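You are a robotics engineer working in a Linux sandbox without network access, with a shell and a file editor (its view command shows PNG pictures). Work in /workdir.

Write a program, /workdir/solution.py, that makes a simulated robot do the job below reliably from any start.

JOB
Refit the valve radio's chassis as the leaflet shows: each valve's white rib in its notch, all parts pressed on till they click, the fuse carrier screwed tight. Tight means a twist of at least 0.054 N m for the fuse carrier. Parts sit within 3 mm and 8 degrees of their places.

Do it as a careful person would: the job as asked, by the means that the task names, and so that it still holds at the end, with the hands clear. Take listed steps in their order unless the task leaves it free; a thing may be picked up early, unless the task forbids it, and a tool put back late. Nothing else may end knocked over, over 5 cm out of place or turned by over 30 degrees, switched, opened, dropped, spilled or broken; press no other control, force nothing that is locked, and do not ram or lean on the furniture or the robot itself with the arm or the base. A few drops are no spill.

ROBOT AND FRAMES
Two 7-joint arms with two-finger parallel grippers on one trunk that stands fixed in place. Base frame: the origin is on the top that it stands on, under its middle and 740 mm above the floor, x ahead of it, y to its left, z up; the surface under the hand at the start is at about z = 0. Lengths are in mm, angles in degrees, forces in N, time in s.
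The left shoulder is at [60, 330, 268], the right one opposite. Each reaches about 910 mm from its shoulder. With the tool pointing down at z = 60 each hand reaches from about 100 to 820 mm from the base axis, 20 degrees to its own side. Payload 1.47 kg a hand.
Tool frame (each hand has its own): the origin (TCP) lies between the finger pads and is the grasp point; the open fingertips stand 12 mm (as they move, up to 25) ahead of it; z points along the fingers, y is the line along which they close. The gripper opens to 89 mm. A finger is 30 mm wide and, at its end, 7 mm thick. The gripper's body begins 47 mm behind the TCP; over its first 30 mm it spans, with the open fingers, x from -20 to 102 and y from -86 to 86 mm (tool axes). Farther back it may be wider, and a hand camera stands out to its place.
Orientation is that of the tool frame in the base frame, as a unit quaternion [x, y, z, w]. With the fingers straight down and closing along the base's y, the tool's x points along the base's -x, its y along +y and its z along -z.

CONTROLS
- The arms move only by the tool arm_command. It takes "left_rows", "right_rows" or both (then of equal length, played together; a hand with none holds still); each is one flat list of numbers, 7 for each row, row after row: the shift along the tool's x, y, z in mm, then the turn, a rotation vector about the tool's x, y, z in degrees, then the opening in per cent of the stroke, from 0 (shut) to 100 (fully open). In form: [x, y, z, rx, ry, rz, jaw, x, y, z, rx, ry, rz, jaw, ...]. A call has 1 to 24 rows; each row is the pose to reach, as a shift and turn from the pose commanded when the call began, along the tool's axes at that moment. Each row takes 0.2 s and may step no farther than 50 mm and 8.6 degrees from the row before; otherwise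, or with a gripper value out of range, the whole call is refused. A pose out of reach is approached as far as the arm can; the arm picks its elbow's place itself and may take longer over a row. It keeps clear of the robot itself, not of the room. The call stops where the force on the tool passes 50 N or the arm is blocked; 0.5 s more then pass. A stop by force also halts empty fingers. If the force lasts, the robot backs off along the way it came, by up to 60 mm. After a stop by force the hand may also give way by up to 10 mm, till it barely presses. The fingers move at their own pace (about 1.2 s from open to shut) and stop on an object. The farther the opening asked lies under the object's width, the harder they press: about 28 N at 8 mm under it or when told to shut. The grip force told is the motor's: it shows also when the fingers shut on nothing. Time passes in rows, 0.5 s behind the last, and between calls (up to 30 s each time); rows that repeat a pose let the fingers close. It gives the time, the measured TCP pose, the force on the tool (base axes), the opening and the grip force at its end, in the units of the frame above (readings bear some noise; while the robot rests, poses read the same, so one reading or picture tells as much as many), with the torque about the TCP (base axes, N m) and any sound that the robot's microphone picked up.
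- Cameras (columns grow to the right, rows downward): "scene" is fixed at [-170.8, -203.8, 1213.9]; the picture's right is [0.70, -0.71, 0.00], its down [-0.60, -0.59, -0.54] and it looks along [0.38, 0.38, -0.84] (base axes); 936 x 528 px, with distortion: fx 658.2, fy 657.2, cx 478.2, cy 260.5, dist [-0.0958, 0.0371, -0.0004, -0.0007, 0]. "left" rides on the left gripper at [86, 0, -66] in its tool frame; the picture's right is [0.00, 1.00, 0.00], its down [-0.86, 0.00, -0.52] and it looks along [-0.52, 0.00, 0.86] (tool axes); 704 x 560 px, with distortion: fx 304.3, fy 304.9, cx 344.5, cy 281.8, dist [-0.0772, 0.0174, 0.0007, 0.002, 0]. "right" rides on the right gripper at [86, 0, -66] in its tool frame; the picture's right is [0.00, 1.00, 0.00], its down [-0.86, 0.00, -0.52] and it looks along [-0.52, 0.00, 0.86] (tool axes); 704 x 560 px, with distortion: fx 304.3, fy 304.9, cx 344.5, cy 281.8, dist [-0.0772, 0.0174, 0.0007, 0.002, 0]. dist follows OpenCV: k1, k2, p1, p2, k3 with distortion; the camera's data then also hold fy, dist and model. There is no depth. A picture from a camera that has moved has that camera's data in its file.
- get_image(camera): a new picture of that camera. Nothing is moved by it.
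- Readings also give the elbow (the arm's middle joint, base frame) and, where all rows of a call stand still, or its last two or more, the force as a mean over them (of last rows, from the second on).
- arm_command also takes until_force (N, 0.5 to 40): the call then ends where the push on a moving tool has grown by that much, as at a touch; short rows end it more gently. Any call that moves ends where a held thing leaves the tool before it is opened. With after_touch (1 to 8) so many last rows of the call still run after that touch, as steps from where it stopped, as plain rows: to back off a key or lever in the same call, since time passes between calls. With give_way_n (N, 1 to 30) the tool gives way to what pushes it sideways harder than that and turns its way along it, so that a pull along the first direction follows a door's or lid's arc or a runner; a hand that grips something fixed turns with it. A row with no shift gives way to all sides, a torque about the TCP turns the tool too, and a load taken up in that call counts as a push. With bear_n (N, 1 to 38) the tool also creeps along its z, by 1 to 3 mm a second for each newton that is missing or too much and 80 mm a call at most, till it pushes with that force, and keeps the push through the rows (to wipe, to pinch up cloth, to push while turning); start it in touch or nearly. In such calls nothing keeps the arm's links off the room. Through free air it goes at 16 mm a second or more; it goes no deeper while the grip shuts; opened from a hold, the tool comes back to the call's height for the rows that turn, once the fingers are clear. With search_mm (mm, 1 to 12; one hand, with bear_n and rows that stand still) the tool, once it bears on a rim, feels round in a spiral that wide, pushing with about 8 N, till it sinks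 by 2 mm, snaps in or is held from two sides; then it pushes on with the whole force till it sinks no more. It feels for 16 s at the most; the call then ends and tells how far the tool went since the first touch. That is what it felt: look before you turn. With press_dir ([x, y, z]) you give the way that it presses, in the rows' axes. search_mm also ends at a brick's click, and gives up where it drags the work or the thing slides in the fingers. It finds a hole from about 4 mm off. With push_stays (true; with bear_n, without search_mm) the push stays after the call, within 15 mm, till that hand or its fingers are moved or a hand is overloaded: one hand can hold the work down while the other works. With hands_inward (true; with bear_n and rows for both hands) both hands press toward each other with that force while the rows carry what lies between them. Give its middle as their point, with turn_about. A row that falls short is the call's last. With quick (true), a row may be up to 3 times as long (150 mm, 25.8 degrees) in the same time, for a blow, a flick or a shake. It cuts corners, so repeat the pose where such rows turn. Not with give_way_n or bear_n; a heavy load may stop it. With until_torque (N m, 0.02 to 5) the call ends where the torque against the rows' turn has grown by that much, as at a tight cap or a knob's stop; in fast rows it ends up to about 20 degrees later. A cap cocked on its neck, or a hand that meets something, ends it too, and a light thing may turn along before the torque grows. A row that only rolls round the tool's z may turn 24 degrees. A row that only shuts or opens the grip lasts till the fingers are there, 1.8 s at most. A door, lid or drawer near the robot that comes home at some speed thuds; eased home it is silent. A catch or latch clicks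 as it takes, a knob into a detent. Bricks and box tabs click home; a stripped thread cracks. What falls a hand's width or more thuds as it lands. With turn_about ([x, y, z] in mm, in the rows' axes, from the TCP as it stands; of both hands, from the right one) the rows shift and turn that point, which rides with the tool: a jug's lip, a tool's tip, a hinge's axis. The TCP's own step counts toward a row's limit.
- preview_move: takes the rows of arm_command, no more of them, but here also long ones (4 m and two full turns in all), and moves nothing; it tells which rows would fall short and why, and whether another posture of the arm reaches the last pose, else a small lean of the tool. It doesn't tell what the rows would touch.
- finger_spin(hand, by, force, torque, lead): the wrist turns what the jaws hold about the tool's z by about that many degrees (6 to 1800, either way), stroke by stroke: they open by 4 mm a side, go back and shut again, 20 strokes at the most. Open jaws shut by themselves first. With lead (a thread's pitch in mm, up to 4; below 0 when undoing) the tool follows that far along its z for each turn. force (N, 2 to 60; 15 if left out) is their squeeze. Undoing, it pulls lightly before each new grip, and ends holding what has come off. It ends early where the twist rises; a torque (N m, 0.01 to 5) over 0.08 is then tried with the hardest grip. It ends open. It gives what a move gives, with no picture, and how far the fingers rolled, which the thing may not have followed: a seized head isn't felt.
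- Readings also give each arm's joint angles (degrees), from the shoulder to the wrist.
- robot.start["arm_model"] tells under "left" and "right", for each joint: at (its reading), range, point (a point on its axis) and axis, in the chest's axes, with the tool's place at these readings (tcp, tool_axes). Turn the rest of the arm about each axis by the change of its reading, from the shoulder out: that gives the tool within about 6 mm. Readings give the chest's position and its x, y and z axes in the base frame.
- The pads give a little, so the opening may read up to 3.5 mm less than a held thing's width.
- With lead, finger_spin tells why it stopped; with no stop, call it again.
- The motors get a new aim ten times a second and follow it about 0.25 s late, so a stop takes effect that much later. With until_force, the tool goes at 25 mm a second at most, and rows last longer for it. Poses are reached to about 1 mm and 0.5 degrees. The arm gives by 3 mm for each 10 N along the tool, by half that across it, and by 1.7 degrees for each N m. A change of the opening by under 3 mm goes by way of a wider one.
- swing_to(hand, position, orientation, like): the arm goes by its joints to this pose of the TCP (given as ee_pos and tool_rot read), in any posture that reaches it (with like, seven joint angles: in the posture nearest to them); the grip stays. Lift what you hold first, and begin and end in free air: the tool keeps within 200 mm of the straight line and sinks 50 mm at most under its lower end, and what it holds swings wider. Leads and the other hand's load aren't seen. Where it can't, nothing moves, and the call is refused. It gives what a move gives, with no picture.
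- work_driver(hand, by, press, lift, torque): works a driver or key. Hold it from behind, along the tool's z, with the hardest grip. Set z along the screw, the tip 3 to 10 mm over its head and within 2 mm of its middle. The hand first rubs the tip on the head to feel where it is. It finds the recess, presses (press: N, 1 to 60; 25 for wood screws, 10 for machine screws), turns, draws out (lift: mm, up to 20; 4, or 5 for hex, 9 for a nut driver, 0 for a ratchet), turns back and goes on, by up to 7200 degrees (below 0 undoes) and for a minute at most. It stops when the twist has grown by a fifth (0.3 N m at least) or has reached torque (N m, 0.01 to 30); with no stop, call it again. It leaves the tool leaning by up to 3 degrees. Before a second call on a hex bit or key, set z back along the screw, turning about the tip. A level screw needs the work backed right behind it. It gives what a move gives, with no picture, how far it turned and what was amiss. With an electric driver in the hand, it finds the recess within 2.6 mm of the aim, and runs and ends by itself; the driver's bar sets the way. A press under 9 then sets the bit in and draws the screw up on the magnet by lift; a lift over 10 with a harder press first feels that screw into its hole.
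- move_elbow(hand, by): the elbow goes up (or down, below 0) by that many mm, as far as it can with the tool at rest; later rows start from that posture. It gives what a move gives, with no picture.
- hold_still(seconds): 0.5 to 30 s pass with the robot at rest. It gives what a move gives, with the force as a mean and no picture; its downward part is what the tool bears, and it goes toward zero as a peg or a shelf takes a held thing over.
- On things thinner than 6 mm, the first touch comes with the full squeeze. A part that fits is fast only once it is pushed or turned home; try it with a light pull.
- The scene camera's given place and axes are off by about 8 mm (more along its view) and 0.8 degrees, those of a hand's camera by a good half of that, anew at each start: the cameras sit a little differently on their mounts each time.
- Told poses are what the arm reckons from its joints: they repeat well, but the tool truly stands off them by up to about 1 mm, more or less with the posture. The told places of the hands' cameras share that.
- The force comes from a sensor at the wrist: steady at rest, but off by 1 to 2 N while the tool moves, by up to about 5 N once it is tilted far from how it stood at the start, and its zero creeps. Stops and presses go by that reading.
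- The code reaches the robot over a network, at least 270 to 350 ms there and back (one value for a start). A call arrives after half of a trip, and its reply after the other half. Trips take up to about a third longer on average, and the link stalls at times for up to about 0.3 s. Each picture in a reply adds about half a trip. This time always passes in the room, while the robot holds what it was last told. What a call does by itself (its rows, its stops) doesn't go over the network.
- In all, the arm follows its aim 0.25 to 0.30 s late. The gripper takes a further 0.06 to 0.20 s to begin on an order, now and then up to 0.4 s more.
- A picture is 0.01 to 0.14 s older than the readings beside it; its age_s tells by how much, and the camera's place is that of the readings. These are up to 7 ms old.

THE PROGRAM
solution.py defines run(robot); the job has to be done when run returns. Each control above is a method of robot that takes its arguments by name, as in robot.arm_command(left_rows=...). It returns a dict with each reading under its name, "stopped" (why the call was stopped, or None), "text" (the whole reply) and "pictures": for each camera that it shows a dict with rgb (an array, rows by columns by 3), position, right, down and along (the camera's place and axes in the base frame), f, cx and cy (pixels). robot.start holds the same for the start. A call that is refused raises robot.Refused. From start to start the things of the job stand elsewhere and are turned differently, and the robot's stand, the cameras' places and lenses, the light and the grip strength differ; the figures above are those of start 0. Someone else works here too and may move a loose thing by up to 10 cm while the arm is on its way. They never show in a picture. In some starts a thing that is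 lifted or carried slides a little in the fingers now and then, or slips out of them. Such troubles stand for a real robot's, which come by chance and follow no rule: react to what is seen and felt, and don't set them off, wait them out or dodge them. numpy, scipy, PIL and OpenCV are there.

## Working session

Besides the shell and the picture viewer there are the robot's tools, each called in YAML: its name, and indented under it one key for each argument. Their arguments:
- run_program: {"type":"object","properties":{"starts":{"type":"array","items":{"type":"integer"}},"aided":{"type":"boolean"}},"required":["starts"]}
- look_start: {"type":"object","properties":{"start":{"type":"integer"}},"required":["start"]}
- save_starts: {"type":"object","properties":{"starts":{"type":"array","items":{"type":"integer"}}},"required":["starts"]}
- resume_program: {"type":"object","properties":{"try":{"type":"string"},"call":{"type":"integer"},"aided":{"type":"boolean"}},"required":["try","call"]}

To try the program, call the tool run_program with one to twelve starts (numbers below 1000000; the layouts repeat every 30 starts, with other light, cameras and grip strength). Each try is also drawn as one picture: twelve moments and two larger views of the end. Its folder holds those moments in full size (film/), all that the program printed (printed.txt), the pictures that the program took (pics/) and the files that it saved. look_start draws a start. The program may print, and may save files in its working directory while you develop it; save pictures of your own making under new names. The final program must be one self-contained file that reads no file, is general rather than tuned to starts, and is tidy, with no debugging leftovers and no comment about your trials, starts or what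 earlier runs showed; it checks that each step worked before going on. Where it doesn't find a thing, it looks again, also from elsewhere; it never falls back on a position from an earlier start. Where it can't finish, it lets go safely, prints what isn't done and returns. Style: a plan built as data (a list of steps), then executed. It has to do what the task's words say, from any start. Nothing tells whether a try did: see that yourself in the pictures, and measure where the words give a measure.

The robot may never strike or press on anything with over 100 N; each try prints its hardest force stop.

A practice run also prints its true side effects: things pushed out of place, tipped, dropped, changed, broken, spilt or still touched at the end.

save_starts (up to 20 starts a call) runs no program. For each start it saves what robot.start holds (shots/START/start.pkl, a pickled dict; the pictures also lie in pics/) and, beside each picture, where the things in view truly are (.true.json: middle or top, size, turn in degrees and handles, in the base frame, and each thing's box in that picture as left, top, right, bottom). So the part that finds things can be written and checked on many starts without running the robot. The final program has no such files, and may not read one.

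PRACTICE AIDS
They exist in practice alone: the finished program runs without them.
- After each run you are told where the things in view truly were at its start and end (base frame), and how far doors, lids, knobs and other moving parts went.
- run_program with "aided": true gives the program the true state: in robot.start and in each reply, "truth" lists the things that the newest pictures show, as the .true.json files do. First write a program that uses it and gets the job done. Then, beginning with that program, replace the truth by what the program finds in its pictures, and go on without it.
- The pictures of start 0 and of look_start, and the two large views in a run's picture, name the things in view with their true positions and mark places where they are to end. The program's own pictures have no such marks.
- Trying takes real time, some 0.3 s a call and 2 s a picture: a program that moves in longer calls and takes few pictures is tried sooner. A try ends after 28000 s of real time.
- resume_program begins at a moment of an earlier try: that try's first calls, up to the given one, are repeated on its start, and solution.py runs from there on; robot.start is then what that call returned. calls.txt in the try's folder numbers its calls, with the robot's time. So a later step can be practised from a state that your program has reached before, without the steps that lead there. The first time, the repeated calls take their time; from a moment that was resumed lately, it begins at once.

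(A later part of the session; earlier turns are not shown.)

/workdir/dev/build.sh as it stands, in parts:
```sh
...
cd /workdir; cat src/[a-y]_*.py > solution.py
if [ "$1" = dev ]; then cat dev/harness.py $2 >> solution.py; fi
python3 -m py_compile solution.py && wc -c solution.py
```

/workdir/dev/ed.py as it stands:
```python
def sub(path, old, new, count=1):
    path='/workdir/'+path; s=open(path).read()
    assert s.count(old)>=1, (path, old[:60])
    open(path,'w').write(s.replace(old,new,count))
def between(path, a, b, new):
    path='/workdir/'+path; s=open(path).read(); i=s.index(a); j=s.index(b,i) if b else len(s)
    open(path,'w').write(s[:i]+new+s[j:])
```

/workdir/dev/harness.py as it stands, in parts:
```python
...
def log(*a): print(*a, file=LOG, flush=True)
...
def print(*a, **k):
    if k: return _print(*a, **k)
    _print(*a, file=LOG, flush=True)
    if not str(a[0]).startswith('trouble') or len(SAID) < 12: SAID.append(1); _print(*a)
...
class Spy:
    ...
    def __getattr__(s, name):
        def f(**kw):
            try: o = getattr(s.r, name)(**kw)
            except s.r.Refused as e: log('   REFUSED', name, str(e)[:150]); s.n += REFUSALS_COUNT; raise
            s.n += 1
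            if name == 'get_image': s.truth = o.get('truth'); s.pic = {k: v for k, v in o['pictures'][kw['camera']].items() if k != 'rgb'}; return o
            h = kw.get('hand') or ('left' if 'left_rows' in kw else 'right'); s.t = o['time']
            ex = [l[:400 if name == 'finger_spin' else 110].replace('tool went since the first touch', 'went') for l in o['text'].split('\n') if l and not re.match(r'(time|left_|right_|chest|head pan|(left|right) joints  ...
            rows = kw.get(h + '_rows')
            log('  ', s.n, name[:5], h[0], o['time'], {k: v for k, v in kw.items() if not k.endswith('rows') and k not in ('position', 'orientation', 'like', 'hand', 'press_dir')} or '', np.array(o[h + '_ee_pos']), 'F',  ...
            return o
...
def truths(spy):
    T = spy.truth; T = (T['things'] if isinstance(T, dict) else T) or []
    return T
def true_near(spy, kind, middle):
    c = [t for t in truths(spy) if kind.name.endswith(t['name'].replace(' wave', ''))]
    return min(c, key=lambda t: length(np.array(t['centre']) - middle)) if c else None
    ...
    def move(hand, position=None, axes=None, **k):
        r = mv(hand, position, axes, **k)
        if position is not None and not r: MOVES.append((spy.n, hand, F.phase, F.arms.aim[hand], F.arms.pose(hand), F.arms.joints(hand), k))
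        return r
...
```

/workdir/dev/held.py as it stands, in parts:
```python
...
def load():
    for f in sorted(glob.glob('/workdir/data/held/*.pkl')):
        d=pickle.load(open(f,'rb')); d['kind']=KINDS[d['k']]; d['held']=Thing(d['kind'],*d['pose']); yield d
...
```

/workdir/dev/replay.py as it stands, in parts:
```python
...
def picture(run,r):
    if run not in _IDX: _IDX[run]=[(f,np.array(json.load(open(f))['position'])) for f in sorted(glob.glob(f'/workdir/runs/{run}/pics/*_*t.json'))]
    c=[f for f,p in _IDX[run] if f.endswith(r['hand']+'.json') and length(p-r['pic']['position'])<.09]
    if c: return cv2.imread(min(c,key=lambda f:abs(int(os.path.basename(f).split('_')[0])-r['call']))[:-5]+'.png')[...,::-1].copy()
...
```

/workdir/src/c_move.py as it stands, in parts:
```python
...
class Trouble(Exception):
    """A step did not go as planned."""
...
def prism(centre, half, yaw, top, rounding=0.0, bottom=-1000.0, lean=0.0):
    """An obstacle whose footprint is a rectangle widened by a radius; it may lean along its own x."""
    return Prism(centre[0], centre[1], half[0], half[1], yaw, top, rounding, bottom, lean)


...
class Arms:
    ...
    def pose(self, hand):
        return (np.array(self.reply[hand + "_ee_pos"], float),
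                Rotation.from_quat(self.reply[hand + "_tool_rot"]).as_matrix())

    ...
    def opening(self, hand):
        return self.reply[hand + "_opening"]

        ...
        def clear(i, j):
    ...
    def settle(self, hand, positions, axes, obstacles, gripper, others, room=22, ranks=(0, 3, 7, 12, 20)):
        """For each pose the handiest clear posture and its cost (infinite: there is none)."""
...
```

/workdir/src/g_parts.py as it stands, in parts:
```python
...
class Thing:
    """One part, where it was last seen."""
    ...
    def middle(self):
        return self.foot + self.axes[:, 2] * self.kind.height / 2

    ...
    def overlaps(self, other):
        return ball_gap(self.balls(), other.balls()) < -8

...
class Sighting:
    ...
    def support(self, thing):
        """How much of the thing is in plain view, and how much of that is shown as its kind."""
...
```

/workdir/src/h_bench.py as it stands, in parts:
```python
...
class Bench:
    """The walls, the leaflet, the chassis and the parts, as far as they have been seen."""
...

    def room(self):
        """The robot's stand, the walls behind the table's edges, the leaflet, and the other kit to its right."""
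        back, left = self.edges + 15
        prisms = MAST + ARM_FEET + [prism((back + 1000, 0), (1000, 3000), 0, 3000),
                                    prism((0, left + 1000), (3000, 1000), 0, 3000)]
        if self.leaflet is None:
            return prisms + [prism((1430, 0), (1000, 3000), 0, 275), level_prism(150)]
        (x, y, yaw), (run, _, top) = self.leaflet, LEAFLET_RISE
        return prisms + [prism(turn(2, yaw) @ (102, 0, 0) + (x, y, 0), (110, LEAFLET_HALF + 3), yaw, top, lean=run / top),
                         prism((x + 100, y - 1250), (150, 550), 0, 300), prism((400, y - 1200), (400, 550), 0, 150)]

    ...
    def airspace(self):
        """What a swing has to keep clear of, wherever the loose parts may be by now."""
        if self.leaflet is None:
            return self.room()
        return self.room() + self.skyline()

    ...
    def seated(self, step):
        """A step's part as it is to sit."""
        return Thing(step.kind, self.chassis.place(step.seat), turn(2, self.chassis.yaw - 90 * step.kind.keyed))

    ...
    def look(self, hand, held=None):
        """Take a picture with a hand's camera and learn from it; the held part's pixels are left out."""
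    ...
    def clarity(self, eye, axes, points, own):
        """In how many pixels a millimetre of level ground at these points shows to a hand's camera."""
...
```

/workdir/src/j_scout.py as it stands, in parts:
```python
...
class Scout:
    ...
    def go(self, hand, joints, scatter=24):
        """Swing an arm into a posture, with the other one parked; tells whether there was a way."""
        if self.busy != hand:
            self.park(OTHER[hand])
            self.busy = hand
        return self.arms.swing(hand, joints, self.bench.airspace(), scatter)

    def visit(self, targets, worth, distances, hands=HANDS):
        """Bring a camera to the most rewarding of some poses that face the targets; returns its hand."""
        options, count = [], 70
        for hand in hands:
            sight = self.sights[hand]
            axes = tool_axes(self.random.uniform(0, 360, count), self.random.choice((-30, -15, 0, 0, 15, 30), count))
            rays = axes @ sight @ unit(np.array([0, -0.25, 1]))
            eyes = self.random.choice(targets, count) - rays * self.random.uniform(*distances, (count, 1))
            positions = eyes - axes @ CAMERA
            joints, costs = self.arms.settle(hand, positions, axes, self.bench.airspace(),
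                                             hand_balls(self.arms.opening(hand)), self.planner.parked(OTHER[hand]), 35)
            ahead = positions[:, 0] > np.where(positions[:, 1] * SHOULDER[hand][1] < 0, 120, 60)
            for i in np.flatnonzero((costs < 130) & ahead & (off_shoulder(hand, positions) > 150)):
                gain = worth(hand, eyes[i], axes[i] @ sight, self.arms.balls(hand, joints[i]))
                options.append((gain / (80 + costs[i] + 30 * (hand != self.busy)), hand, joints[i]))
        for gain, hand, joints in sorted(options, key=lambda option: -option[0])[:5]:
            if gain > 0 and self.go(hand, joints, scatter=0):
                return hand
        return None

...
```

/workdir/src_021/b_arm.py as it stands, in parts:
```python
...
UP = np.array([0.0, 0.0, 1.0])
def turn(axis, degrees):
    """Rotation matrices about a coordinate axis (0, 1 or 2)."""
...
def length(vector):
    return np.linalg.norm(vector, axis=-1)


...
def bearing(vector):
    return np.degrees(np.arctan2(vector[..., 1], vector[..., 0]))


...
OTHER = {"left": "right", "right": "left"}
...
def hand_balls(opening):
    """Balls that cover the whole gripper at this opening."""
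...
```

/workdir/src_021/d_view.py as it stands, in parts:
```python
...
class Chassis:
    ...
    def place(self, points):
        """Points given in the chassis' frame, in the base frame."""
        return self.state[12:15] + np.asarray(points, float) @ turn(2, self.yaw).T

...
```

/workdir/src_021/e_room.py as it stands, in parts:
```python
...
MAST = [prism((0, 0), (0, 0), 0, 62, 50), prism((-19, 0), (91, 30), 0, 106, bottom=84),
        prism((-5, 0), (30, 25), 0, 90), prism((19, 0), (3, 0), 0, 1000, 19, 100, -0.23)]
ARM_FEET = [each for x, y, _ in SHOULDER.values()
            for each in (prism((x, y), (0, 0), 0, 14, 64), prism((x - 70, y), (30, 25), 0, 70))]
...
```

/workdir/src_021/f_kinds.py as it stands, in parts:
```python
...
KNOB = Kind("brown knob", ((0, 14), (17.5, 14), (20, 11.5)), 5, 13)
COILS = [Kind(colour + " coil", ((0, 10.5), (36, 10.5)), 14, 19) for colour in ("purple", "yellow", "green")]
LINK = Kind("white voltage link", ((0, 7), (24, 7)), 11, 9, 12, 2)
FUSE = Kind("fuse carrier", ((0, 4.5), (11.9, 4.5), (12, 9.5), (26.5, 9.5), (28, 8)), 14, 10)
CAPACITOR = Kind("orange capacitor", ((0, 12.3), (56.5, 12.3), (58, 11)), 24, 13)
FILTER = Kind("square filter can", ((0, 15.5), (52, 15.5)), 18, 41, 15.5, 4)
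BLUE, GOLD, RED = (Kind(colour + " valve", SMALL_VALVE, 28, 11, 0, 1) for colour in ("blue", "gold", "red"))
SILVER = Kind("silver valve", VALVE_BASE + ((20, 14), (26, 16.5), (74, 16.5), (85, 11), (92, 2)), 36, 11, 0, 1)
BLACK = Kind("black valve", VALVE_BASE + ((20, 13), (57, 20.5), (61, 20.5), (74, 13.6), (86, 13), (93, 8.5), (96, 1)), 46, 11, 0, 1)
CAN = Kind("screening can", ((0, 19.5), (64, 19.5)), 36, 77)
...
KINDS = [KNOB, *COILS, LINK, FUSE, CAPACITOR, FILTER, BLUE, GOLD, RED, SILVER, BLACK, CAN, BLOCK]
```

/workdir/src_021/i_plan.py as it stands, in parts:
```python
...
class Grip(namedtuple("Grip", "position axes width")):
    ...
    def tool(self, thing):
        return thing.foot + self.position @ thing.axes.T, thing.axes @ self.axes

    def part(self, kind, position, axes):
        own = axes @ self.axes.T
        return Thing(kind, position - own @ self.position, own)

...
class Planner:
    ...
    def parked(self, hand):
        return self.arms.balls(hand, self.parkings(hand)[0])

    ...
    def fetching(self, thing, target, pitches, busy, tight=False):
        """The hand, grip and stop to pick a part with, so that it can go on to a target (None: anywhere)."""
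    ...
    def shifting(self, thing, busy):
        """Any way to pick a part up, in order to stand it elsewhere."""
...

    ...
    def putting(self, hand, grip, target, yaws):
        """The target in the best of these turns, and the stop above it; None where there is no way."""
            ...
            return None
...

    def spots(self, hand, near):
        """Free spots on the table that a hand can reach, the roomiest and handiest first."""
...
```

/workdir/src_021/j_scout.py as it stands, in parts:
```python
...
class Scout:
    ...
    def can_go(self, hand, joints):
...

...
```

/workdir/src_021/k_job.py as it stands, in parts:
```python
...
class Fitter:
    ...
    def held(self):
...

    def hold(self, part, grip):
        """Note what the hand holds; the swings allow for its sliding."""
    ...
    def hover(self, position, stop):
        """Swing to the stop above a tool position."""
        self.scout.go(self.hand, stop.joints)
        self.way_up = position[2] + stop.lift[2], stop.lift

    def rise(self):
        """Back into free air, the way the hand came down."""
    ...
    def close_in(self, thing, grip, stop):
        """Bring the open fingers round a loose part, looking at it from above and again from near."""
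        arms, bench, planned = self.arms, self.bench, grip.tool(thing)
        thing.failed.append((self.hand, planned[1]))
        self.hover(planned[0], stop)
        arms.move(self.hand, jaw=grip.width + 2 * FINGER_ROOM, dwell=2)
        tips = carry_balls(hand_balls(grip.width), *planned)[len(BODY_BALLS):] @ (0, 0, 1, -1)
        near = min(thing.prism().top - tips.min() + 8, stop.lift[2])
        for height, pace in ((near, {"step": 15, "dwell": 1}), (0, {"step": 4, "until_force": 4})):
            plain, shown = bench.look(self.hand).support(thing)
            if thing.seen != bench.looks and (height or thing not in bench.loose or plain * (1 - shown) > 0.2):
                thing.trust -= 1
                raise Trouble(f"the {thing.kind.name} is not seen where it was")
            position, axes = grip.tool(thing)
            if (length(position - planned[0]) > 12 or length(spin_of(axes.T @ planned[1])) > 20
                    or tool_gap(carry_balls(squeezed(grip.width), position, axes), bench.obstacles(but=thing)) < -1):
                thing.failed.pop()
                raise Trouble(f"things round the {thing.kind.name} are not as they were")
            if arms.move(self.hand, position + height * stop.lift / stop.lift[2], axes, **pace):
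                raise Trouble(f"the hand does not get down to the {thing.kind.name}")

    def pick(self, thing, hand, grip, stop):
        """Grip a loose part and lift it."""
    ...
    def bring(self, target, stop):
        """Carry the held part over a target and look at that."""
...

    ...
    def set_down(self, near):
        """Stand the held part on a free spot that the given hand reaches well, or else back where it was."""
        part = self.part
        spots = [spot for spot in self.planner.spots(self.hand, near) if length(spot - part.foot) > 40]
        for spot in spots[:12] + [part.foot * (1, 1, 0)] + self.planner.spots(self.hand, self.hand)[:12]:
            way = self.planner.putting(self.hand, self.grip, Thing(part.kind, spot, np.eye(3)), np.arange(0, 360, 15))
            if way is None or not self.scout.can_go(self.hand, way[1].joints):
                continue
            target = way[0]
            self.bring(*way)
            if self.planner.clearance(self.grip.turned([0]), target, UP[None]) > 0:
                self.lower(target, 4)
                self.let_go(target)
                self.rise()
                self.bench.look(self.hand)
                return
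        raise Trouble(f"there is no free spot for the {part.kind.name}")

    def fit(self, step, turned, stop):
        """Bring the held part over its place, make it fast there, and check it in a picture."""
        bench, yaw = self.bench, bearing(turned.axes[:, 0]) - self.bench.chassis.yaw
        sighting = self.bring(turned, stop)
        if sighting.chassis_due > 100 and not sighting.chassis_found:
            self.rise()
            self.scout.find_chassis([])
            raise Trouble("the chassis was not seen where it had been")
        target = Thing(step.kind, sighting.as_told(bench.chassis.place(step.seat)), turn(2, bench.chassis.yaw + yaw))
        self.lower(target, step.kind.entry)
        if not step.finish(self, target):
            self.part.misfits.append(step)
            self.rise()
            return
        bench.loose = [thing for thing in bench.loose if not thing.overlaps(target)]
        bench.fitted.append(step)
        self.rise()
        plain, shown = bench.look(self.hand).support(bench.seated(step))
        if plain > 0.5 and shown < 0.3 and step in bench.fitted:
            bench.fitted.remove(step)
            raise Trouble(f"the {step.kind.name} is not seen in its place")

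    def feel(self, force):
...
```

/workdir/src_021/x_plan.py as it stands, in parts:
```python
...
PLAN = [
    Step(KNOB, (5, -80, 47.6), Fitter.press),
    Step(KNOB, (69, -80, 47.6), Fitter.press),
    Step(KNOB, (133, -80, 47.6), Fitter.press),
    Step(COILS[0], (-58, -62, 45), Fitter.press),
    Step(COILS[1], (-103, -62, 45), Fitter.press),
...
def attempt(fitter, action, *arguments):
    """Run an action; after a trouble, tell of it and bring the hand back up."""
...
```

```bash
cd /workdir; python3 - <<'E'
import sys; sys.path.insert(0,'dev')
from ed import *
sub('src/j_scout.py','''self.arms.settle(hand, positions, axes, self.bench.airspace(),
                                             hand_balls(self.arms.opening(hand)), self.planner.parked(OTHER[hand]), 35)''','''self.arms.settle(hand, positions, axes, self.bench.airspace() + self.bench.walls(25),
                                             hand_balls(self.arms.opening(hand)), self.planner.parked(OTHER[hand]))''')
between('src/h_bench.py','    def room(self):','        if self.leaflet is None:','''    def walls(self, margin=0):
        """The walls behind the table's far and left edges."""
        back, left = self.edges + 15 - margin
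        return [prism((back + 1000, 0), (1000, 3000), 0, 3000), prism((0, left + 1000), (3000, 1000), 0, 3000)]

    def room(self):
        """The robot's stand, the walls, the leaflet, and the other kit to its right."""
        prisms = MAST + ARM_FEET + self.walls()
''')
sub('src/k_job.py','''        self.scout.go(self.hand, stop.joints)
''','''        if not self.scout.go(self.hand, stop.joints):
            raise Trouble(f"the {self.hand} arm finds no clear way")
''')
sub('src/k_job.py','not self.scout.can_go(self.hand, way[1].joints)','not self.scout.go(self.hand, way[1].joints)')
# 4 no decisive picture check
sub('src/k_job.py','''        plain, shown = bench.look(self.hand).support(bench.seated(step))
        if plain > 0.5 and shown < 0.3 and step in bench.fitted:
            bench.fitted.remove(step)
            raise Trouble(f"the {step.kind.name} is not seen in its place")
''','''        bench.look(self.hand)
''')
sub('src/k_job.py','"""Bring the held part over its place, make it fast there, and check it in a picture."""','"""Bring the held part over its place and make it fast there."""')
sub('dev/harness.py','''            rows = kw.get(h + '_rows')
''','''            if name == 'swing_to' and abs(np.array(o[h + '_joint angles']) - kw['like']).max() > 4: ex.append('DEVIATES %s' % (np.array(o[h + '_joint angles']) - kw['like']))
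''')
E
cat > dev/x_topple.py <<'E'
LY = []; SPY = []
_absorb = Bench.absorb
def _absorb2(b, sighting, seated):
    _absorb(b, sighting, seated)
    F = SPY and SPY[0]
    if not F: return
    for t in truths(F.robot):
        if 'chassis' in t['name'] or t['tilt'] < 30: continue
        k = [k for k in KINDS if k.name.endswith(t['name'].replace(' wave', ''))][0]; c = np.array(t['centre'], float)
        if F.part and F.part.kind is k and length(F.held().middle - c) < 40: continue
        own = [u for u in LY if u.kind is k and length(u.middle - c) < 250]
        if own: u = min(own, key=lambda u: length(u.middle - c))
        else: u = Thing(k, c, turn(2, t['yaw'] - 90) @ turn(1, 90)); LY.append(u)
        A = max((turn(2, t['yaw'] + s) @ turn(1, t['tilt'] if t['tilt'] > 150 else 90) for s in (90, -90)), key=lambda A: A[:, 2] @ u.axes[:, 2])
        u.axes, u.foot, u.trust, u.doubt, u.seen = A, c - A[:, 2] * k.height / 2, 4, 1, b.looks
    b.loose = [v for v in b.loose if v not in LY and not any(v.overlaps(u) or v.kind is u.kind and length(v.middle - u.middle) < 50 for u in LY)] + LY
    pickle.dump((F.robot.n, [(KINDS.index(u.kind), u.foot, u.axes, u.seen == b.looks) for u in LY], truths(F.robot) and F.robot.truth), LYF); LYF.flush()
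Bench.absorb = _absorb2
LYF = open('lying.pkl', 'wb')
def topple(F, kind, rng, over):
    b, A, P, S = F.bench, F.arms, F.planner, F.scout
    stock = [t for t in b.stock(kind) if t.standing]
    if not stock: return
    way = P.fetching(stock[0], None, (0, 15), S.busy)
    if not way: return
    F.pick(stock[0], *way); spots = P.spots(F.hand, F.hand)[:12]; spots = [spots[i] for i in rng.permutation(len(spots))]
    if over: spots = [b.chassis.place((rng.uniform(-140, 140), rng.uniform(-50, 40), 95)) for _ in range(4)] + spots
    for spot in spots:
        way = P.putting(F.hand, F.grip, Thing(kind, spot, np.eye(3)), rng.uniform(0, 360, 4))
        if way and S.go(F.hand, way[1].joints): break
    else: return
    F.bring(*way); p, R = F.grip.tool(way[0]); lean = rng.uniform(30, 55)
    R2 = max((R @ turn(1, s * lean) for s in (1, -1)), key=lambda R: R[2, 0])
    A.move(F.hand, axes=R2, step=20)
    if rng.random() < .5: b.look(F.hand, F.held())
    A.move(F.hand, np.r_[p[:2], max(p[2] + 8, 40)], step=5, until_force=4)
    h = F.held(); d = turn(2, bearing(h.axes[:, 2])) @ turn(1, 90); LY.append(Thing(kind, h.foot * (1, 1, 0) + 12 * UP, d, 1, 4))
    F.hold(None, None); A.move(F.hand, jaw=70, dwell=4); F.rise(); A.move(F.hand, axes=R, step=20); F.phase = 'lying'; b.look(F.hand)
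    t = true_near(F.robot, kind, LY[-1].middle); log('TOPPLED', kind.name, 'over' if over else '', 'toward %.0f' % bearing(d[:, 2]), h.foot, t)
    if t and t['tilt'] < 30 and length(np.array(t['centre']) - h.foot) < 70: b.loose.remove(LY.pop())
def stand(F, u):
    way = F.planner.shifting(u, F.scout.busy)
    if not way: log('NOGRIP', u.kind.name, u.middle); return
    try: F.pick(u, *way)
    finally:
        if F.part: LY.remove(u)
    F.set_down(F.hand); log('STOOD', u.kind.name, true_near(F.robot, u.kind, F.arms.pose(F.hand)[0] * (1, 1, 0)))
def execute(F):
    SPY.append(F); b, S = F.bench, F.scout; rng = np.random.default_rng(int(abs(b.chassis.state[12]) * 1000))
    rest = [CAN, CAN, COILS[rng.integers(3)], COILS[rng.integers(3)], CAPACITOR, FILTER, FUSE, LINK, KNOB]
    order = [BLUE, GOLD, RED, SILVER, BLACK] + [rest[i] for i in rng.permutation(9)[:6]]
    for i in rng.permutation(len(order)):
        attempt(F, topple, F, order[i], rng, rng.random() < .2)
        if F.part: attempt(F, F.set_down, F.hand)
        if F.part: return
    for i in range(44):
        u = LY[i % len(LY)]; F.phase = 'lying'; d = rng.choice((200, 240, 300, 380))
        hand = S.visit([u.middle], lambda h, eye, axes, own: rng.uniform(.1, 1) * (b.clarity(eye, axes, u.middle[None], own)[0] > 0), (d - 20, d + 40))
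        if hand: b.look(hand)
    for u in list(LY):
        if abs(u.axes[2, 2]) < .5: attempt(F, stand, F, u)
        if F.part: attempt(F, F.set_down, F.hand)
        if F.part: return
    PLAN.clear()
E
dev/build.sh dev dev/x_topple.py; cd dev; python3 mock1.py 1 8 20
```

```text
170337 solution.py
1 20 cpu 18 sim 669 swings 61 l l l l l30 l l l15 l l l l l30 l l53 <red> l l15 l l r30 r
8 20 cpu 14 sim 643 swings 59 l l l15 l30 l l l l l r r r r l l l l l l15 l
20 20 cpu 16 sim 651 swings 65 r15 r r l l15 l l r30 r r r r15 l l l l l r r r
```

run_program:
  starts: [183,195]
  aided: true

```text
start 183: the program ran to its end; ended at 945 s after 451 calls; force stops 0; side effects: none; picture: runs/022_start183/film.png
truly, at the start (base frame, mm): radio chassis middle [209.0, 23.0, 48.0], turned -89.0 degrees; red valve middle [442.0, 110.0, 38.0], turned -70.0 degrees; screening can middle [382.0, 16.0, 32.0], turned 89.0 degrees; screening can middle [515.0, -232.0, 32.0], turned 35.0 degrees; blue valve middle [250.0, 368.0, 38.0], turned -23.0 degrees; screening can middle [253.0, -214.0, 32.0], turned -76.0 degrees; square filter can middle [325.0, -208.0, 26.0], turned -123.0 degrees; square filter can middle [407.0, -176.0, 26.0], turned 147.0 degrees; black valve middle [364.0, 249.0, 48.0], turned -89.0 degrees; silver valve middle [389.0, 172.0, 46.0], turned -134.0 degrees; orange capacitor middle [458.0, -45.0, 29.0], turned -177.0 degrees; orange capacitor middle [346.0, -275.0, 29.0], turned -86.0 degrees; fuse carrier middle [175.0, 285.0, 14.0], turned -65.0 degrees; white voltage link middle [364.0, -41.0, 12.0], turned 137.0 degrees; green wave coil middle [264.0, 257.0, 18.0], turned 159.0 degrees; yellow wave coil middle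 [323.0, 317.0, 18.0], turned 9.0 degrees
truly, at the end (base frame, mm): radio chassis middle [209.0, 23.0, 48.0], turned -89.0 degrees; red valve middle [389.0, 209.0, 38.0], turned 60.0 degrees; screening can middle [383.0, 15.0, 32.0], turned 88.0 degrees; gold valve middle [125.0, 443.0, 38.0], turned -111.0 degrees; screening can middle [463.0, -157.0, 32.0], turned 35.0 degrees; screening can middle [200.0, 77.0, 68.0], turned -107.0 degrees; square filter can middle [570.0, 480.0, 26.0], turned 165.0 degrees; black valve middle [146.0, 27.0, 65.0], turned -147.0 degrees; silver valve middle [365.0, 64.0, 16.0], turned 159.0 degrees; orange capacitor middle [419.0, 329.0, 29.0], turned -102.0 degrees; fuse carrier middle [175.0, 285.0, 14.0], turned -65.0 degrees; white voltage link middle [396.0, -68.0, 12.0], turned 164.0 degrees; green wave coil middle [264.0, 257.0, 18.0], turned 159.0 degrees; yellow wave coil middle [329.0, -210.0, 18.0], turned 73.0 degrees; purple wave coil middle [220.0, 279.0, 18.0], turned 14.0 degrees; brown knob middle [506.0, 410.0, 10.0], turned -93.0 degrees
0 of 0 parts are fitted
time 945.2 cpu 100

start 195: the program ran to its end; ended at 847 s after 413 calls; force stops 0; side effects: none; picture: runs/022_start195/film.png
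truly, at the start (base frame, mm): radio chassis middle [358.0, 19.0, 48.0], turned 89.0 degrees; red valve middle [119.0, 6.0, 38.0], turned 27.0 degrees; screening can middle [143.0, -76.0, 32.0], turned 166.0 degrees; gold valve middle [334.0, 294.0, 38.0], turned -69.0 degrees; screening can middle [604.0, -206.0, 32.0], turned -172.0 degrees; blue valve middle [225.0, 323.0, 38.0], turned -123.0 degrees; screening can middle [323.0, -273.0, 32.0], turned 57.0 degrees; square filter can middle [519.0, -183.0, 26.0], turned 55.0 degrees; square filter can middle [139.0, -233.0, 26.0], turned 14.0 degrees; black valve middle [285.0, 442.0, 48.0], turned -91.0 degrees; silver valve middle [388.0, 374.0, 46.0], turned -150.0 degrees; orange capacitor middle [555.0, -342.0, 29.0], turned 56.0 degrees; orange capacitor middle [435.0, -208.0, 29.0], turned -95.0 degrees; fuse carrier middle [334.0, 362.0, 14.0], turned -119.0 degrees; white voltage link middle [384.0, -248.0, 12.0], turned 135.0 degrees; green wave coil middle [197.0, -11.0, 18.0], turned 145.0 degrees
truly, at the end (base frame, mm): radio chassis middle [358.0, 19.0, 48.0], turned 89.0 degrees; red valve middle [172.0, -109.0, 15.0], turned 47.0 degrees; screening can middle [600.0, 511.0, 32.0], turned 75.0 degrees; gold valve middle [211.0, -210.0, 38.0], turned -13.0 degrees; screening can middle [604.0, -206.0, 32.0], turned -172.0 degrees; blue valve middle [331.0, 301.0, 38.0], turned -101.0 degrees; screening can middle [323.0, -273.0, 32.0], turned 57.0 degrees; square filter can middle [519.0, -183.0, 26.0], turned 55.0 degrees; square filter can middle [139.0, -233.0, 26.0], turned 14.0 degrees; black valve middle [86.0, -155.0, 48.0], turned 129.0 degrees; silver valve middle [512.0, 432.0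, 16.0], turned 3.0 degrees; orange capacitor middle [555.0, -342.0, 29.0], turned 56.0 degrees; orange capacitor middle [435.0, -208.0, 29.0], turned -95.0 degrees; fuse carrier middle [448.0, 306.0, 10.0], turned 80.0 degrees; white voltage link middle [361.0, 99.0, 52.0], turned 146.0 degrees; yellow wave coil middle [451.0, 236.0, 18.0], turned -7.0 degrees
trouble: the silver valve is not seen where it was
trouble: things round the square filter can are not as they were
0 of 0 parts are fitted
time 846.5 cpu 98
```

```bash
cd /workdir; grep -h "TOPPLED\|NOGRIP\|STOOD\|DEVIATES\|REFUSED\|trouble" runs/022_*/log.txt | cut -c1-260; python3 - <<'E'
import pickle
f=open('/workdir/runs/022_start183/lying.pkl','rb'); R=[]
try:
    while 1: R.append(pickle.load(f))
except EOFError: pass
T=R[60][2]; print(type(T), T.keys() if isinstance(T,dict) else T[:2])
E
```

```text
   11 swing l 30.4  [146.3  -6.8 248.5] F [-0.4  0.4  0.0] M -0.05 -0.05 -0.01 o 88.8 0.1  DEVIATES [-4.5 -0.3  4.0  0.2  1.0 -0.4 -0.9]
   50 swing l 125.2  [360.4 -42.5 167.1] F [-0.4  0.2  0.0] M -0.03 -0.05 0.0 o 88.8 0.0  DEVIATES [ 6.6  0.0 -6.7 -0.1  0.7  0.2 -0.4]
TOPPLED white voltage link  toward -104 [395.5 -69.9  14.5] {'name': 'white voltage link', 'centre': [396.0, -68.0, 12.0], 'size': [14.0, 24.0, 24.0], 'yaw': 164.0, 'tilt': 0, 'foot_top_z': [0.0, 24.0]}
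   80 swing r 184.9  [266.4  45.3 263.5] F [-0.2 -0.3 -0.5] M 0.06 -0.02 0.01 o 37.6 27.8  DEVIATES [-4.2  0.1  3.8 -0.2  0.7  0.2 -0.7]
   81 swing r 186.2  [195.4  45.2 203.4] F [-0.3  0.0 -0.2] M 0.01 -0.03 0.01 o 37.6 27.6  DEVIATES [-4.4 -0.1  4.3  0.0  1.1  0.1 -1.0]
TOPPLED screening can over toward -12 [150.6  54.9 123.9] {'name': 'screening can', 'centre': [200.0, 74.0, 66.0], 'size': [39.0, 39.0, 64.0], 'yaw': -99.0, 'tilt': 88, 'foot_top_z': [38.0, 95.0]}
   100 swing r 221.6  [ 510.1 -299.4  170.3] F [-0.1  0.0 -0.2] M 0.02 -0.01 0.01 o 21.6 27.6  DEVIATES [ 15.9  -0.1 -15.8   0.2   0.1  -0.3   0.0]
TOPPLED yellow coil  toward -59 [ 498.7 -280.9   14.5] {'name': 'yellow wave coil', 'centre': [538.0, -284.0, 11.0], 'size': [21.0, 21.0, 36.0], 'yaw': -150.0, 'tilt': 90, 'foot_top_z': [-3.0, 25.0]}
TOPPLED blue valve  toward 50 [ 424.9 -329.5   19.7] {'name': 'blue valve', 'centre': [441.0, -279.0, 14.0], 'size': [29.0, 30.0, 76.0], 'yaw': 135.0, 'tilt': 90, 'foot_top_z': [-7.0, 35.0]}
   140 swing r 308.6  [359.5  76.2 294.6] F [-0.1  0.3 -0.8] M -0.04 -0.01 0.0 o 32.4 27.5  DEVIATES [-5.0  0.1  5.1 -0.1 -0.3  0.2  0.0]
   141 swing r 310.2  [359.7  89.7 192.8] F [-0.2 -0.2 -0.5] M 0.04 -0.02 0.01 o 32.4 27.7  DEVIATES [-5.5  0.1  5.9  0.0 -1.4  0.1  1.3]
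   142 swing r 311.5  [359.3  89.6 282.2] F [-0.3 -0.1 -0.6] M 0.02 -0.04 0.01 o 32.4 27.6  DEVIATES [-6.1  0.1  6.6  0.1 -1.0  0.0  0.6]
TOPPLED silver valve  toward -126 [379.9 116.9  24.7] {'name': 'silver valve', 'centre': [365.0, 64.0, 16.0], 'size': [33.0, 33.0, 92.0], 'yaw': 159.0, 'tilt': 90, 'foot_top_z': [-7.0, 40.0]}
   159 swing r 347.8  [165.1  23.4 212.7] F [-0.1 -0.1 -0.7] M 0.01 -0.01 0.0 o 40.8 26.6  DEVIATES [-4.9 -0.0  4.6 -0.0  1.6  0.1 -1.4]
   160 swing r 349.1  [236.0  23.4 273.1] F [-0.1  0.0 -0.7] M 0.01 -0.02 0.01 o 40.8 26.7  DEVIATES [-6.1  0.2  5.4 -0.2  1.6  0.1 -1.6]
TOPPLED black valve over toward 121 [186.6 -11.6 116.5] {'name': 'black valve', 'centre': [146.0, 27.0, 65.0], 'size': [41.0, 41.0, 96.0], 'yaw': -147.0, 'tilt': 88, 'foot_top_z': [41.0, 90.0]}
   173 swing l 373.9  [ 26.2 -80.6 164.3] F [-0.5  0.0 -0.1] M 0.0 -0.07 -0.02 o 69.6 0.0  DEVIATES [-6.5 -0.0  6.3  0.2 -0.1 -0.2  0.0]
TOPPLED brown knob  toward -133 [496.0 407.0  14.9] None
TOPPLED red valve  toward 160 [605.3 467.8  23.1] {'name': 'red valve', 'centre': [587.0, 522.0, 15.0], 'size': [29.0, 30.0, 76.0], 'yaw': 73.0, 'tilt': 90, 'foot_top_z': [-6.0, 35.0]}
   215 swing l 458.0  [564.6 310.3 293.8] F [-0.1  0.3 -0.4] M -0.04 -0.01 -0.01 o 69.1 0.1  DEVIATES [-8.0  0.1  8.2  0.0 -0.7 -0.1  0.3]
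TOPPLED square filter can  toward -132 [617.4 439.4  17.3] {'name': 'square filter can', 'centre': [604.0, 425.0, 16.0], 'size': [31.0, 31.0, 52.0], 'yaw': -42.0, 'tilt': 90, 'foot_top_z': [0.0, 31.0]}
TOPPLED orange capacitor  toward 121 [372.9 309.2  15.4] {'name': 'orange capacitor', 'centre': [354.0, 340.0, 13.0], 'size': [25.0, 25.0, 58.0], 'yaw': -149.0, 'tilt': 90, 'foot_top_z': [-4.0, 29.0]}
   283 swing l 597.7  [147.5  30.7 293.4] F [-0.4 -0.1  0.0] M 0.0 -0.04 0.0 o 70.0 0.1  DEVIATES [-4.3 -0.1  3.5  0.2  1.8 -0.3 -1.5]
   315 swing l 666.8  [ 362.0 -201.5  215.0] F [-0.1  0.4 -0.3] M -0.08 -0.02 -0.03 o 70.0 0.1  DEVIATES [-4.9 -0.0  5.0 -0.1 -2.3  0.3  1.6]
   321 swing l 680.3  [469.6 405.4 160.4] F [-0.1  0.7 -0.2] M -0.11 -0.02 -0.02 o 70.0 0.0  DEVIATES [ 5.8 -0.1 -5.8 -0.1 -0.3  0.1  0.3]
   327 swing l 694.3  [444.4 367.5 283.2] F [ 0.0  0.8 -0.2] M -0.12 0.01 0.01 o 70.0 0.0  DEVIATES [-6.1 -0.1  5.8  0.1  0.6 -0.0 -0.8]
   332 swing r 707.5  [ 516.5 -262.8  326.4] F [-0.1  0.2 -0.1] M -0.01 -0.02 -0.01 o 70.0 0.0  DEVIATES [-12.0   0.2  11.5  -0.2   0.7   0.2  -0.7]
   346 swing l 737.8  [583.1 372.0 202.0] F [-0.3  0.5 -0.3] M -0.06 -0.04 -0.04 o 70.0 0.1  DEVIATES [-4.1  0.1  4.4 -0.4 -0.8  0.6  0.8]
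NOGRIP screening can [200.0  77.0  68.0]
STOOD yellow coil {'name': 'yellow wave coil', 'centre': [329.0, -210.0, 18.0], 'size': [21.0, 21.0, 36.0], 'yaw': 73.0, 'tilt': 0, 'foot_top_z': [0.0, 36.0]}
STOOD blue valve {'name': 'blue valve', 'centre': [481.0, -300.0, 38.0], 'size': [29.0, 30.0, 76.0], 'yaw': -96.0, 'tilt': 0, 'foot_top_z': [0.0, 76.0]}
NOGRIP silver valve [365.0  64.0  16.0]
NOGRIP black valve [146.0  27.0  65.0]
NOGRIP brown knob [489.2 399.6  12.0]
   390 swing l 825.4  [572.8 526.6 167.0] F [ 0.3  0.4 -0.2] M -0.06 0.03 -0.04 o 70.0 0.2  DEVIATES [ 4.1  0.2 -4.2 -0.2  0.4  0.4 -0.3]
STOOD red valve {'name': 'red valve', 'centre': [389.0, 209.0, 38.0], 'size': [29.0, 30.0, 76.0], 'yaw': 60.0, 'tilt': 0, 'foot_top_z': [0.0, 76.0]}
STOOD square filter can {'name': 'square filter can', 'centre': [570.0, 480.0, 26.0], 'size': [31.0, 31.0, 52.0], 'yaw': 165.0, 'tilt': 0, 'foot_top_z': [0.0, 52.0]}
STOOD orange capacitor {'name': 'orange capacitor', 'centre': [419.0, 329.0, 29.0], 'size': [25.0, 25.0, 58.0], 'yaw': -102.0, 'tilt': 0, 'foot_top_z': [0.0, 58.0]}
   3 swing r 8.6  [343.7 136.7 481.8] F [-0.2  0.6  0.3] M -0.08 -0.03 -0.06 o 88.8 0.0  DEVIATES [-5.3 -0.0  5.0  0.3  0.3 -0.5  0.0]
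   16 swing l 41.7  [327.3 -90.8 222.7] F [ 0.2  0.0 -0.1] M 0.0 0.04 0.0 o 88.8 0.2  DEVIATES [-5.3  0.0  5.5 -0.1 -0.6  0.0  0.6]
   39 swing r 99.0  [  76.5 -509.7  304.5] F [0.1 0.2 0.2] M -0.03 0.01 -0.01 o 88.8 0.1  DEVIATES [ 5.8 -0.6 -3.5  0.4 -2.0 -0.7  3.5]
TOPPLED gold valve  toward -124 [617.6 536.3  18.9] {'name': 'gold valve', 'centre': [574.0, 503.0, 14.0], 'size': [29.0, 30.0, 76.0], 'yaw': -40.0, 'tilt': 90, 'foot_top_z': [-3.0, 32.0]}
TOPPLED screening can  toward 153 [222.1  38.6  30.5] {'name': 'screening can', 'centre': [176.0, 66.0, 20.0], 'size': [39.0, 39.0, 64.0], 'yaw': -114.0, 'tilt': 90, 'foot_top_z': [-2.0, 41.0]}
   99 swing l 224.7  [ 179.4 -120.7  183.6] F [ 0.4  0.4 -0.4] M -0.05 0.08 0.01 o 28.8 27.7  DEVIATES [ 7.3  0.2 -7.3 -0.3  0.4  0.1 -0.3]
   100 swing l 226.0  [ 250.0 -119.8  243.7] F [ 0.4  0.1 -0.6] M -0.01 0.05 0.01 o 28.8 27.5  DEVIATES [ 6.9 -0.0 -7.0 -0.1  0.5  0.1 -0.5]
   101 swing l 227.3  [ 179.9 -119.7  184.1] F [ 0.6  0.1 -0.4] M -0.01 0.1 0.01 o 28.8 28.2  DEVIATES [ 6.6 -0.0 -6.7 -0.1  0.4  0.1 -0.3]
TOPPLED red valve  toward 137 [ 204.7 -143.7   21.2] {'name': 'red valve', 'centre': [172.0, -109.0, 15.0], 'size': [29.0, 30.0, 76.0], 'yaw': 47.0, 'tilt': 90, 'foot_top_z': [-6.0, 36.0]}
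   111 swing l 249.7  [ 102.6 -145.8  163.8] F [ 0.4 -0.1 -0.1] M 0.01 0.07 -0.01 o 69.7 0.1  DEVIATES [-12.5  -0.1  12.5   0.0   0.6  -0.0  -0.3]
TOPPLED brown knob  toward -65 [531.8 437.6  12.7] None
TOPPLED fuse carrier  toward 172 [447.0 296.3  18.7] {'name': 'fuse carrier', 'centre': [448.0, 306.0, 10.0], 'size': [19.0, 19.0, 28.0], 'yaw': 80.0, 'tilt': 91, 'foot_top_z': [-4.0, 23.0]}
trouble: the silver valve is not seen where it was
TOPPLED black valve  toward 123 [383.2 324.6  22.6] {'name': 'black valve', 'centre': [313.0, 336.0, 19.0], 'size': [41.0, 41.0, 96.0], 'yaw': 59.0, 'tilt': 83, 'foot_top_z': [-11.0, 49.0]}
TOPPLED white voltage link over toward 126 [352.6  80.7 108.3] {'name': 'white voltage link', 'centre': [361.0, 99.0, 52.0], 'size': [14.0, 24.0, 24.0], 'yaw': 36.0, 'tilt': 90, 'foot_top_z': [45.0, 59.0]}
TOPPLED blue valve  toward 159 [337.7 495.3  21.9] {'name': 'blue valve', 'centre': [288.0, 505.0, 14.0], 'size': [29.0, 30.0, 76.0], 'yaw': -103.0, 'tilt': 90, 'foot_top_z': [-4.0, 33.0]}
TOPPLED purple coil over toward -148 [412.5   4.1 108.4] None
trouble: things round the square filter can are not as they were
   257 swing l 541.1  [572.4 451.5 347.0] F [ 0.4  0.9 -0.1] M -0.11 0.08 0.02 o 41.2 0.0  DEVIATES [-5.5  0.1  6.1 -0.0 -0.7  0.2  0.4]
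   301 swing l 630.6  [529.1 429.8 205.6] F [0.4 0.1 0.3] M 0.0 0.06 0.01 o 41.2 0.0  DEVIATES [ 14.7  -0.0 -14.9   0.3   0.8  -0.3  -0.4]
   305 swing l 638.0  [542.9 444.5 341.4] F [-0.1  0.1  0.3] M 0.0 0.0 0.01 o 41.2 0.1  DEVIATES [ 7.4 -0.1 -7.8  0.3  0.7 -0.1 -0.5]
   315 swing l 654.7  [564.1 350.7 294.3] F [ 0.0  0.0 -0.1] M 0.0 0.02 -0.01 o 41.2 0.1  DEVIATES [-7.3 -0.1  7.8  0.2 -1.0 -0.2  0.9]
   320 swing l 666.8  [546.4 434.1 265.5] F [ 0.3  0.0 -0.1] M 0.01 0.05 0.01 o 41.2 0.0  DEVIATES [ 6.2 -0.1 -6.6  0.1  0.6 -0.1 -0.3]
STOOD gold valve {'name': 'gold valve', 'centre': [211.0, -210.0, 38.0], 'size': [29.0, 30.0, 76.0], 'yaw': -13.0, 'tilt': 0, 'foot_top_z': [0.0, 76.0]}
STOOD screening can {'name': 'screening can', 'centre': [600.0, 511.0, 32.0], 'size': [39.0, 39.0, 64.0], 'yaw': 75.0, 'tilt': 0, 'foot_top_z': [0.0, 64.0]}
NOGRIP red valve [ 172.0 -109.0   15.0]
NOGRIP brown knob [536.1 428.6  12.0]
NOGRIP fuse carrier [448.0 306.0  10.0]
NOGRIP silver valve [512.0 432.0  16.0]
   363 swing l 759.5  [291.0 348.9 160.5] F [ 0.6 -0.3  0.6] M 0.08 0.13 -0.01 o 49.3 0.0  DEVIATES [-3.3  2.0  1.6  0.8  3.4 -1.0 -4.5]
   REFUSED swing_to it found no way there; nothing moved
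   REFUSED swing_to it found no way there; nothing moved
   REFUSED swing_to it found no way there; nothing moved
   REFUSED swing_to it found no way there; nothing moved
   REFUSED swing_to it found no way there; nothing moved
   REFUSED swing_to it found no way there; nothing moved
   REFUSED swing_to it found no way there; nothing moved
   REFUSED swing_to it found no way there; nothing moved
   383 swing l 786.5  [  97.8 -144.7  217.5] F [-0.2 -0.2 -0.5] M 0.04 -0.01 -0.01 o 40.3 27.1  DEVIATES [-34.4   0.1  34.2  -0.1   0.6   0.6  -0.3]
   384 swing l 788.2  [  98.3 -144.8  217.6] F [ 0.1 -0.2 -0.4] M 0.04 0.01 -0.01 o 40.3 27.9  DEVIATES [-34.4   0.1  34.2  -0.2   0.5   0.7  -0.3]
STOOD black valve {'name': 'black valve', 'centre': [86.0, -155.0, 48.0], 'size': [41.0, 41.0, 96.0], 'yaw': 129.0, 'tilt': 0, 'foot_top_z': [0.0, 96.0]}
NOGRIP white voltage link [361.0  99.0  52.0]
STOOD blue valve {'name': 'blue valve', 'centre': [331.0, 301.0, 38.0], 'size': [29.0, 30.0, 76.0], 'yaw': -101.0, 'tilt': 0, 'foot_top_z': [0.0, 76.0]}
NOGRIP purple coil [397.3  -5.5  12.0]
<class 'list'> [{'name': 'radio chassis', 'centre': [209.0, 23.0, 48.0], 'size': [350.0, 215.0, 95.0], 'yaw': -89.0, 'tilt': 0, 'foot_top_z': [0.0, 95.0]}, {'name': 'red valve', 'centre': [587.0, 522.0, 15.0], 'size': [29.0, 30.0, 76.0], 'yaw': 73.0, 'tilt': 90, 'foot_top_z': [-6.0, 35.0]}]
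```

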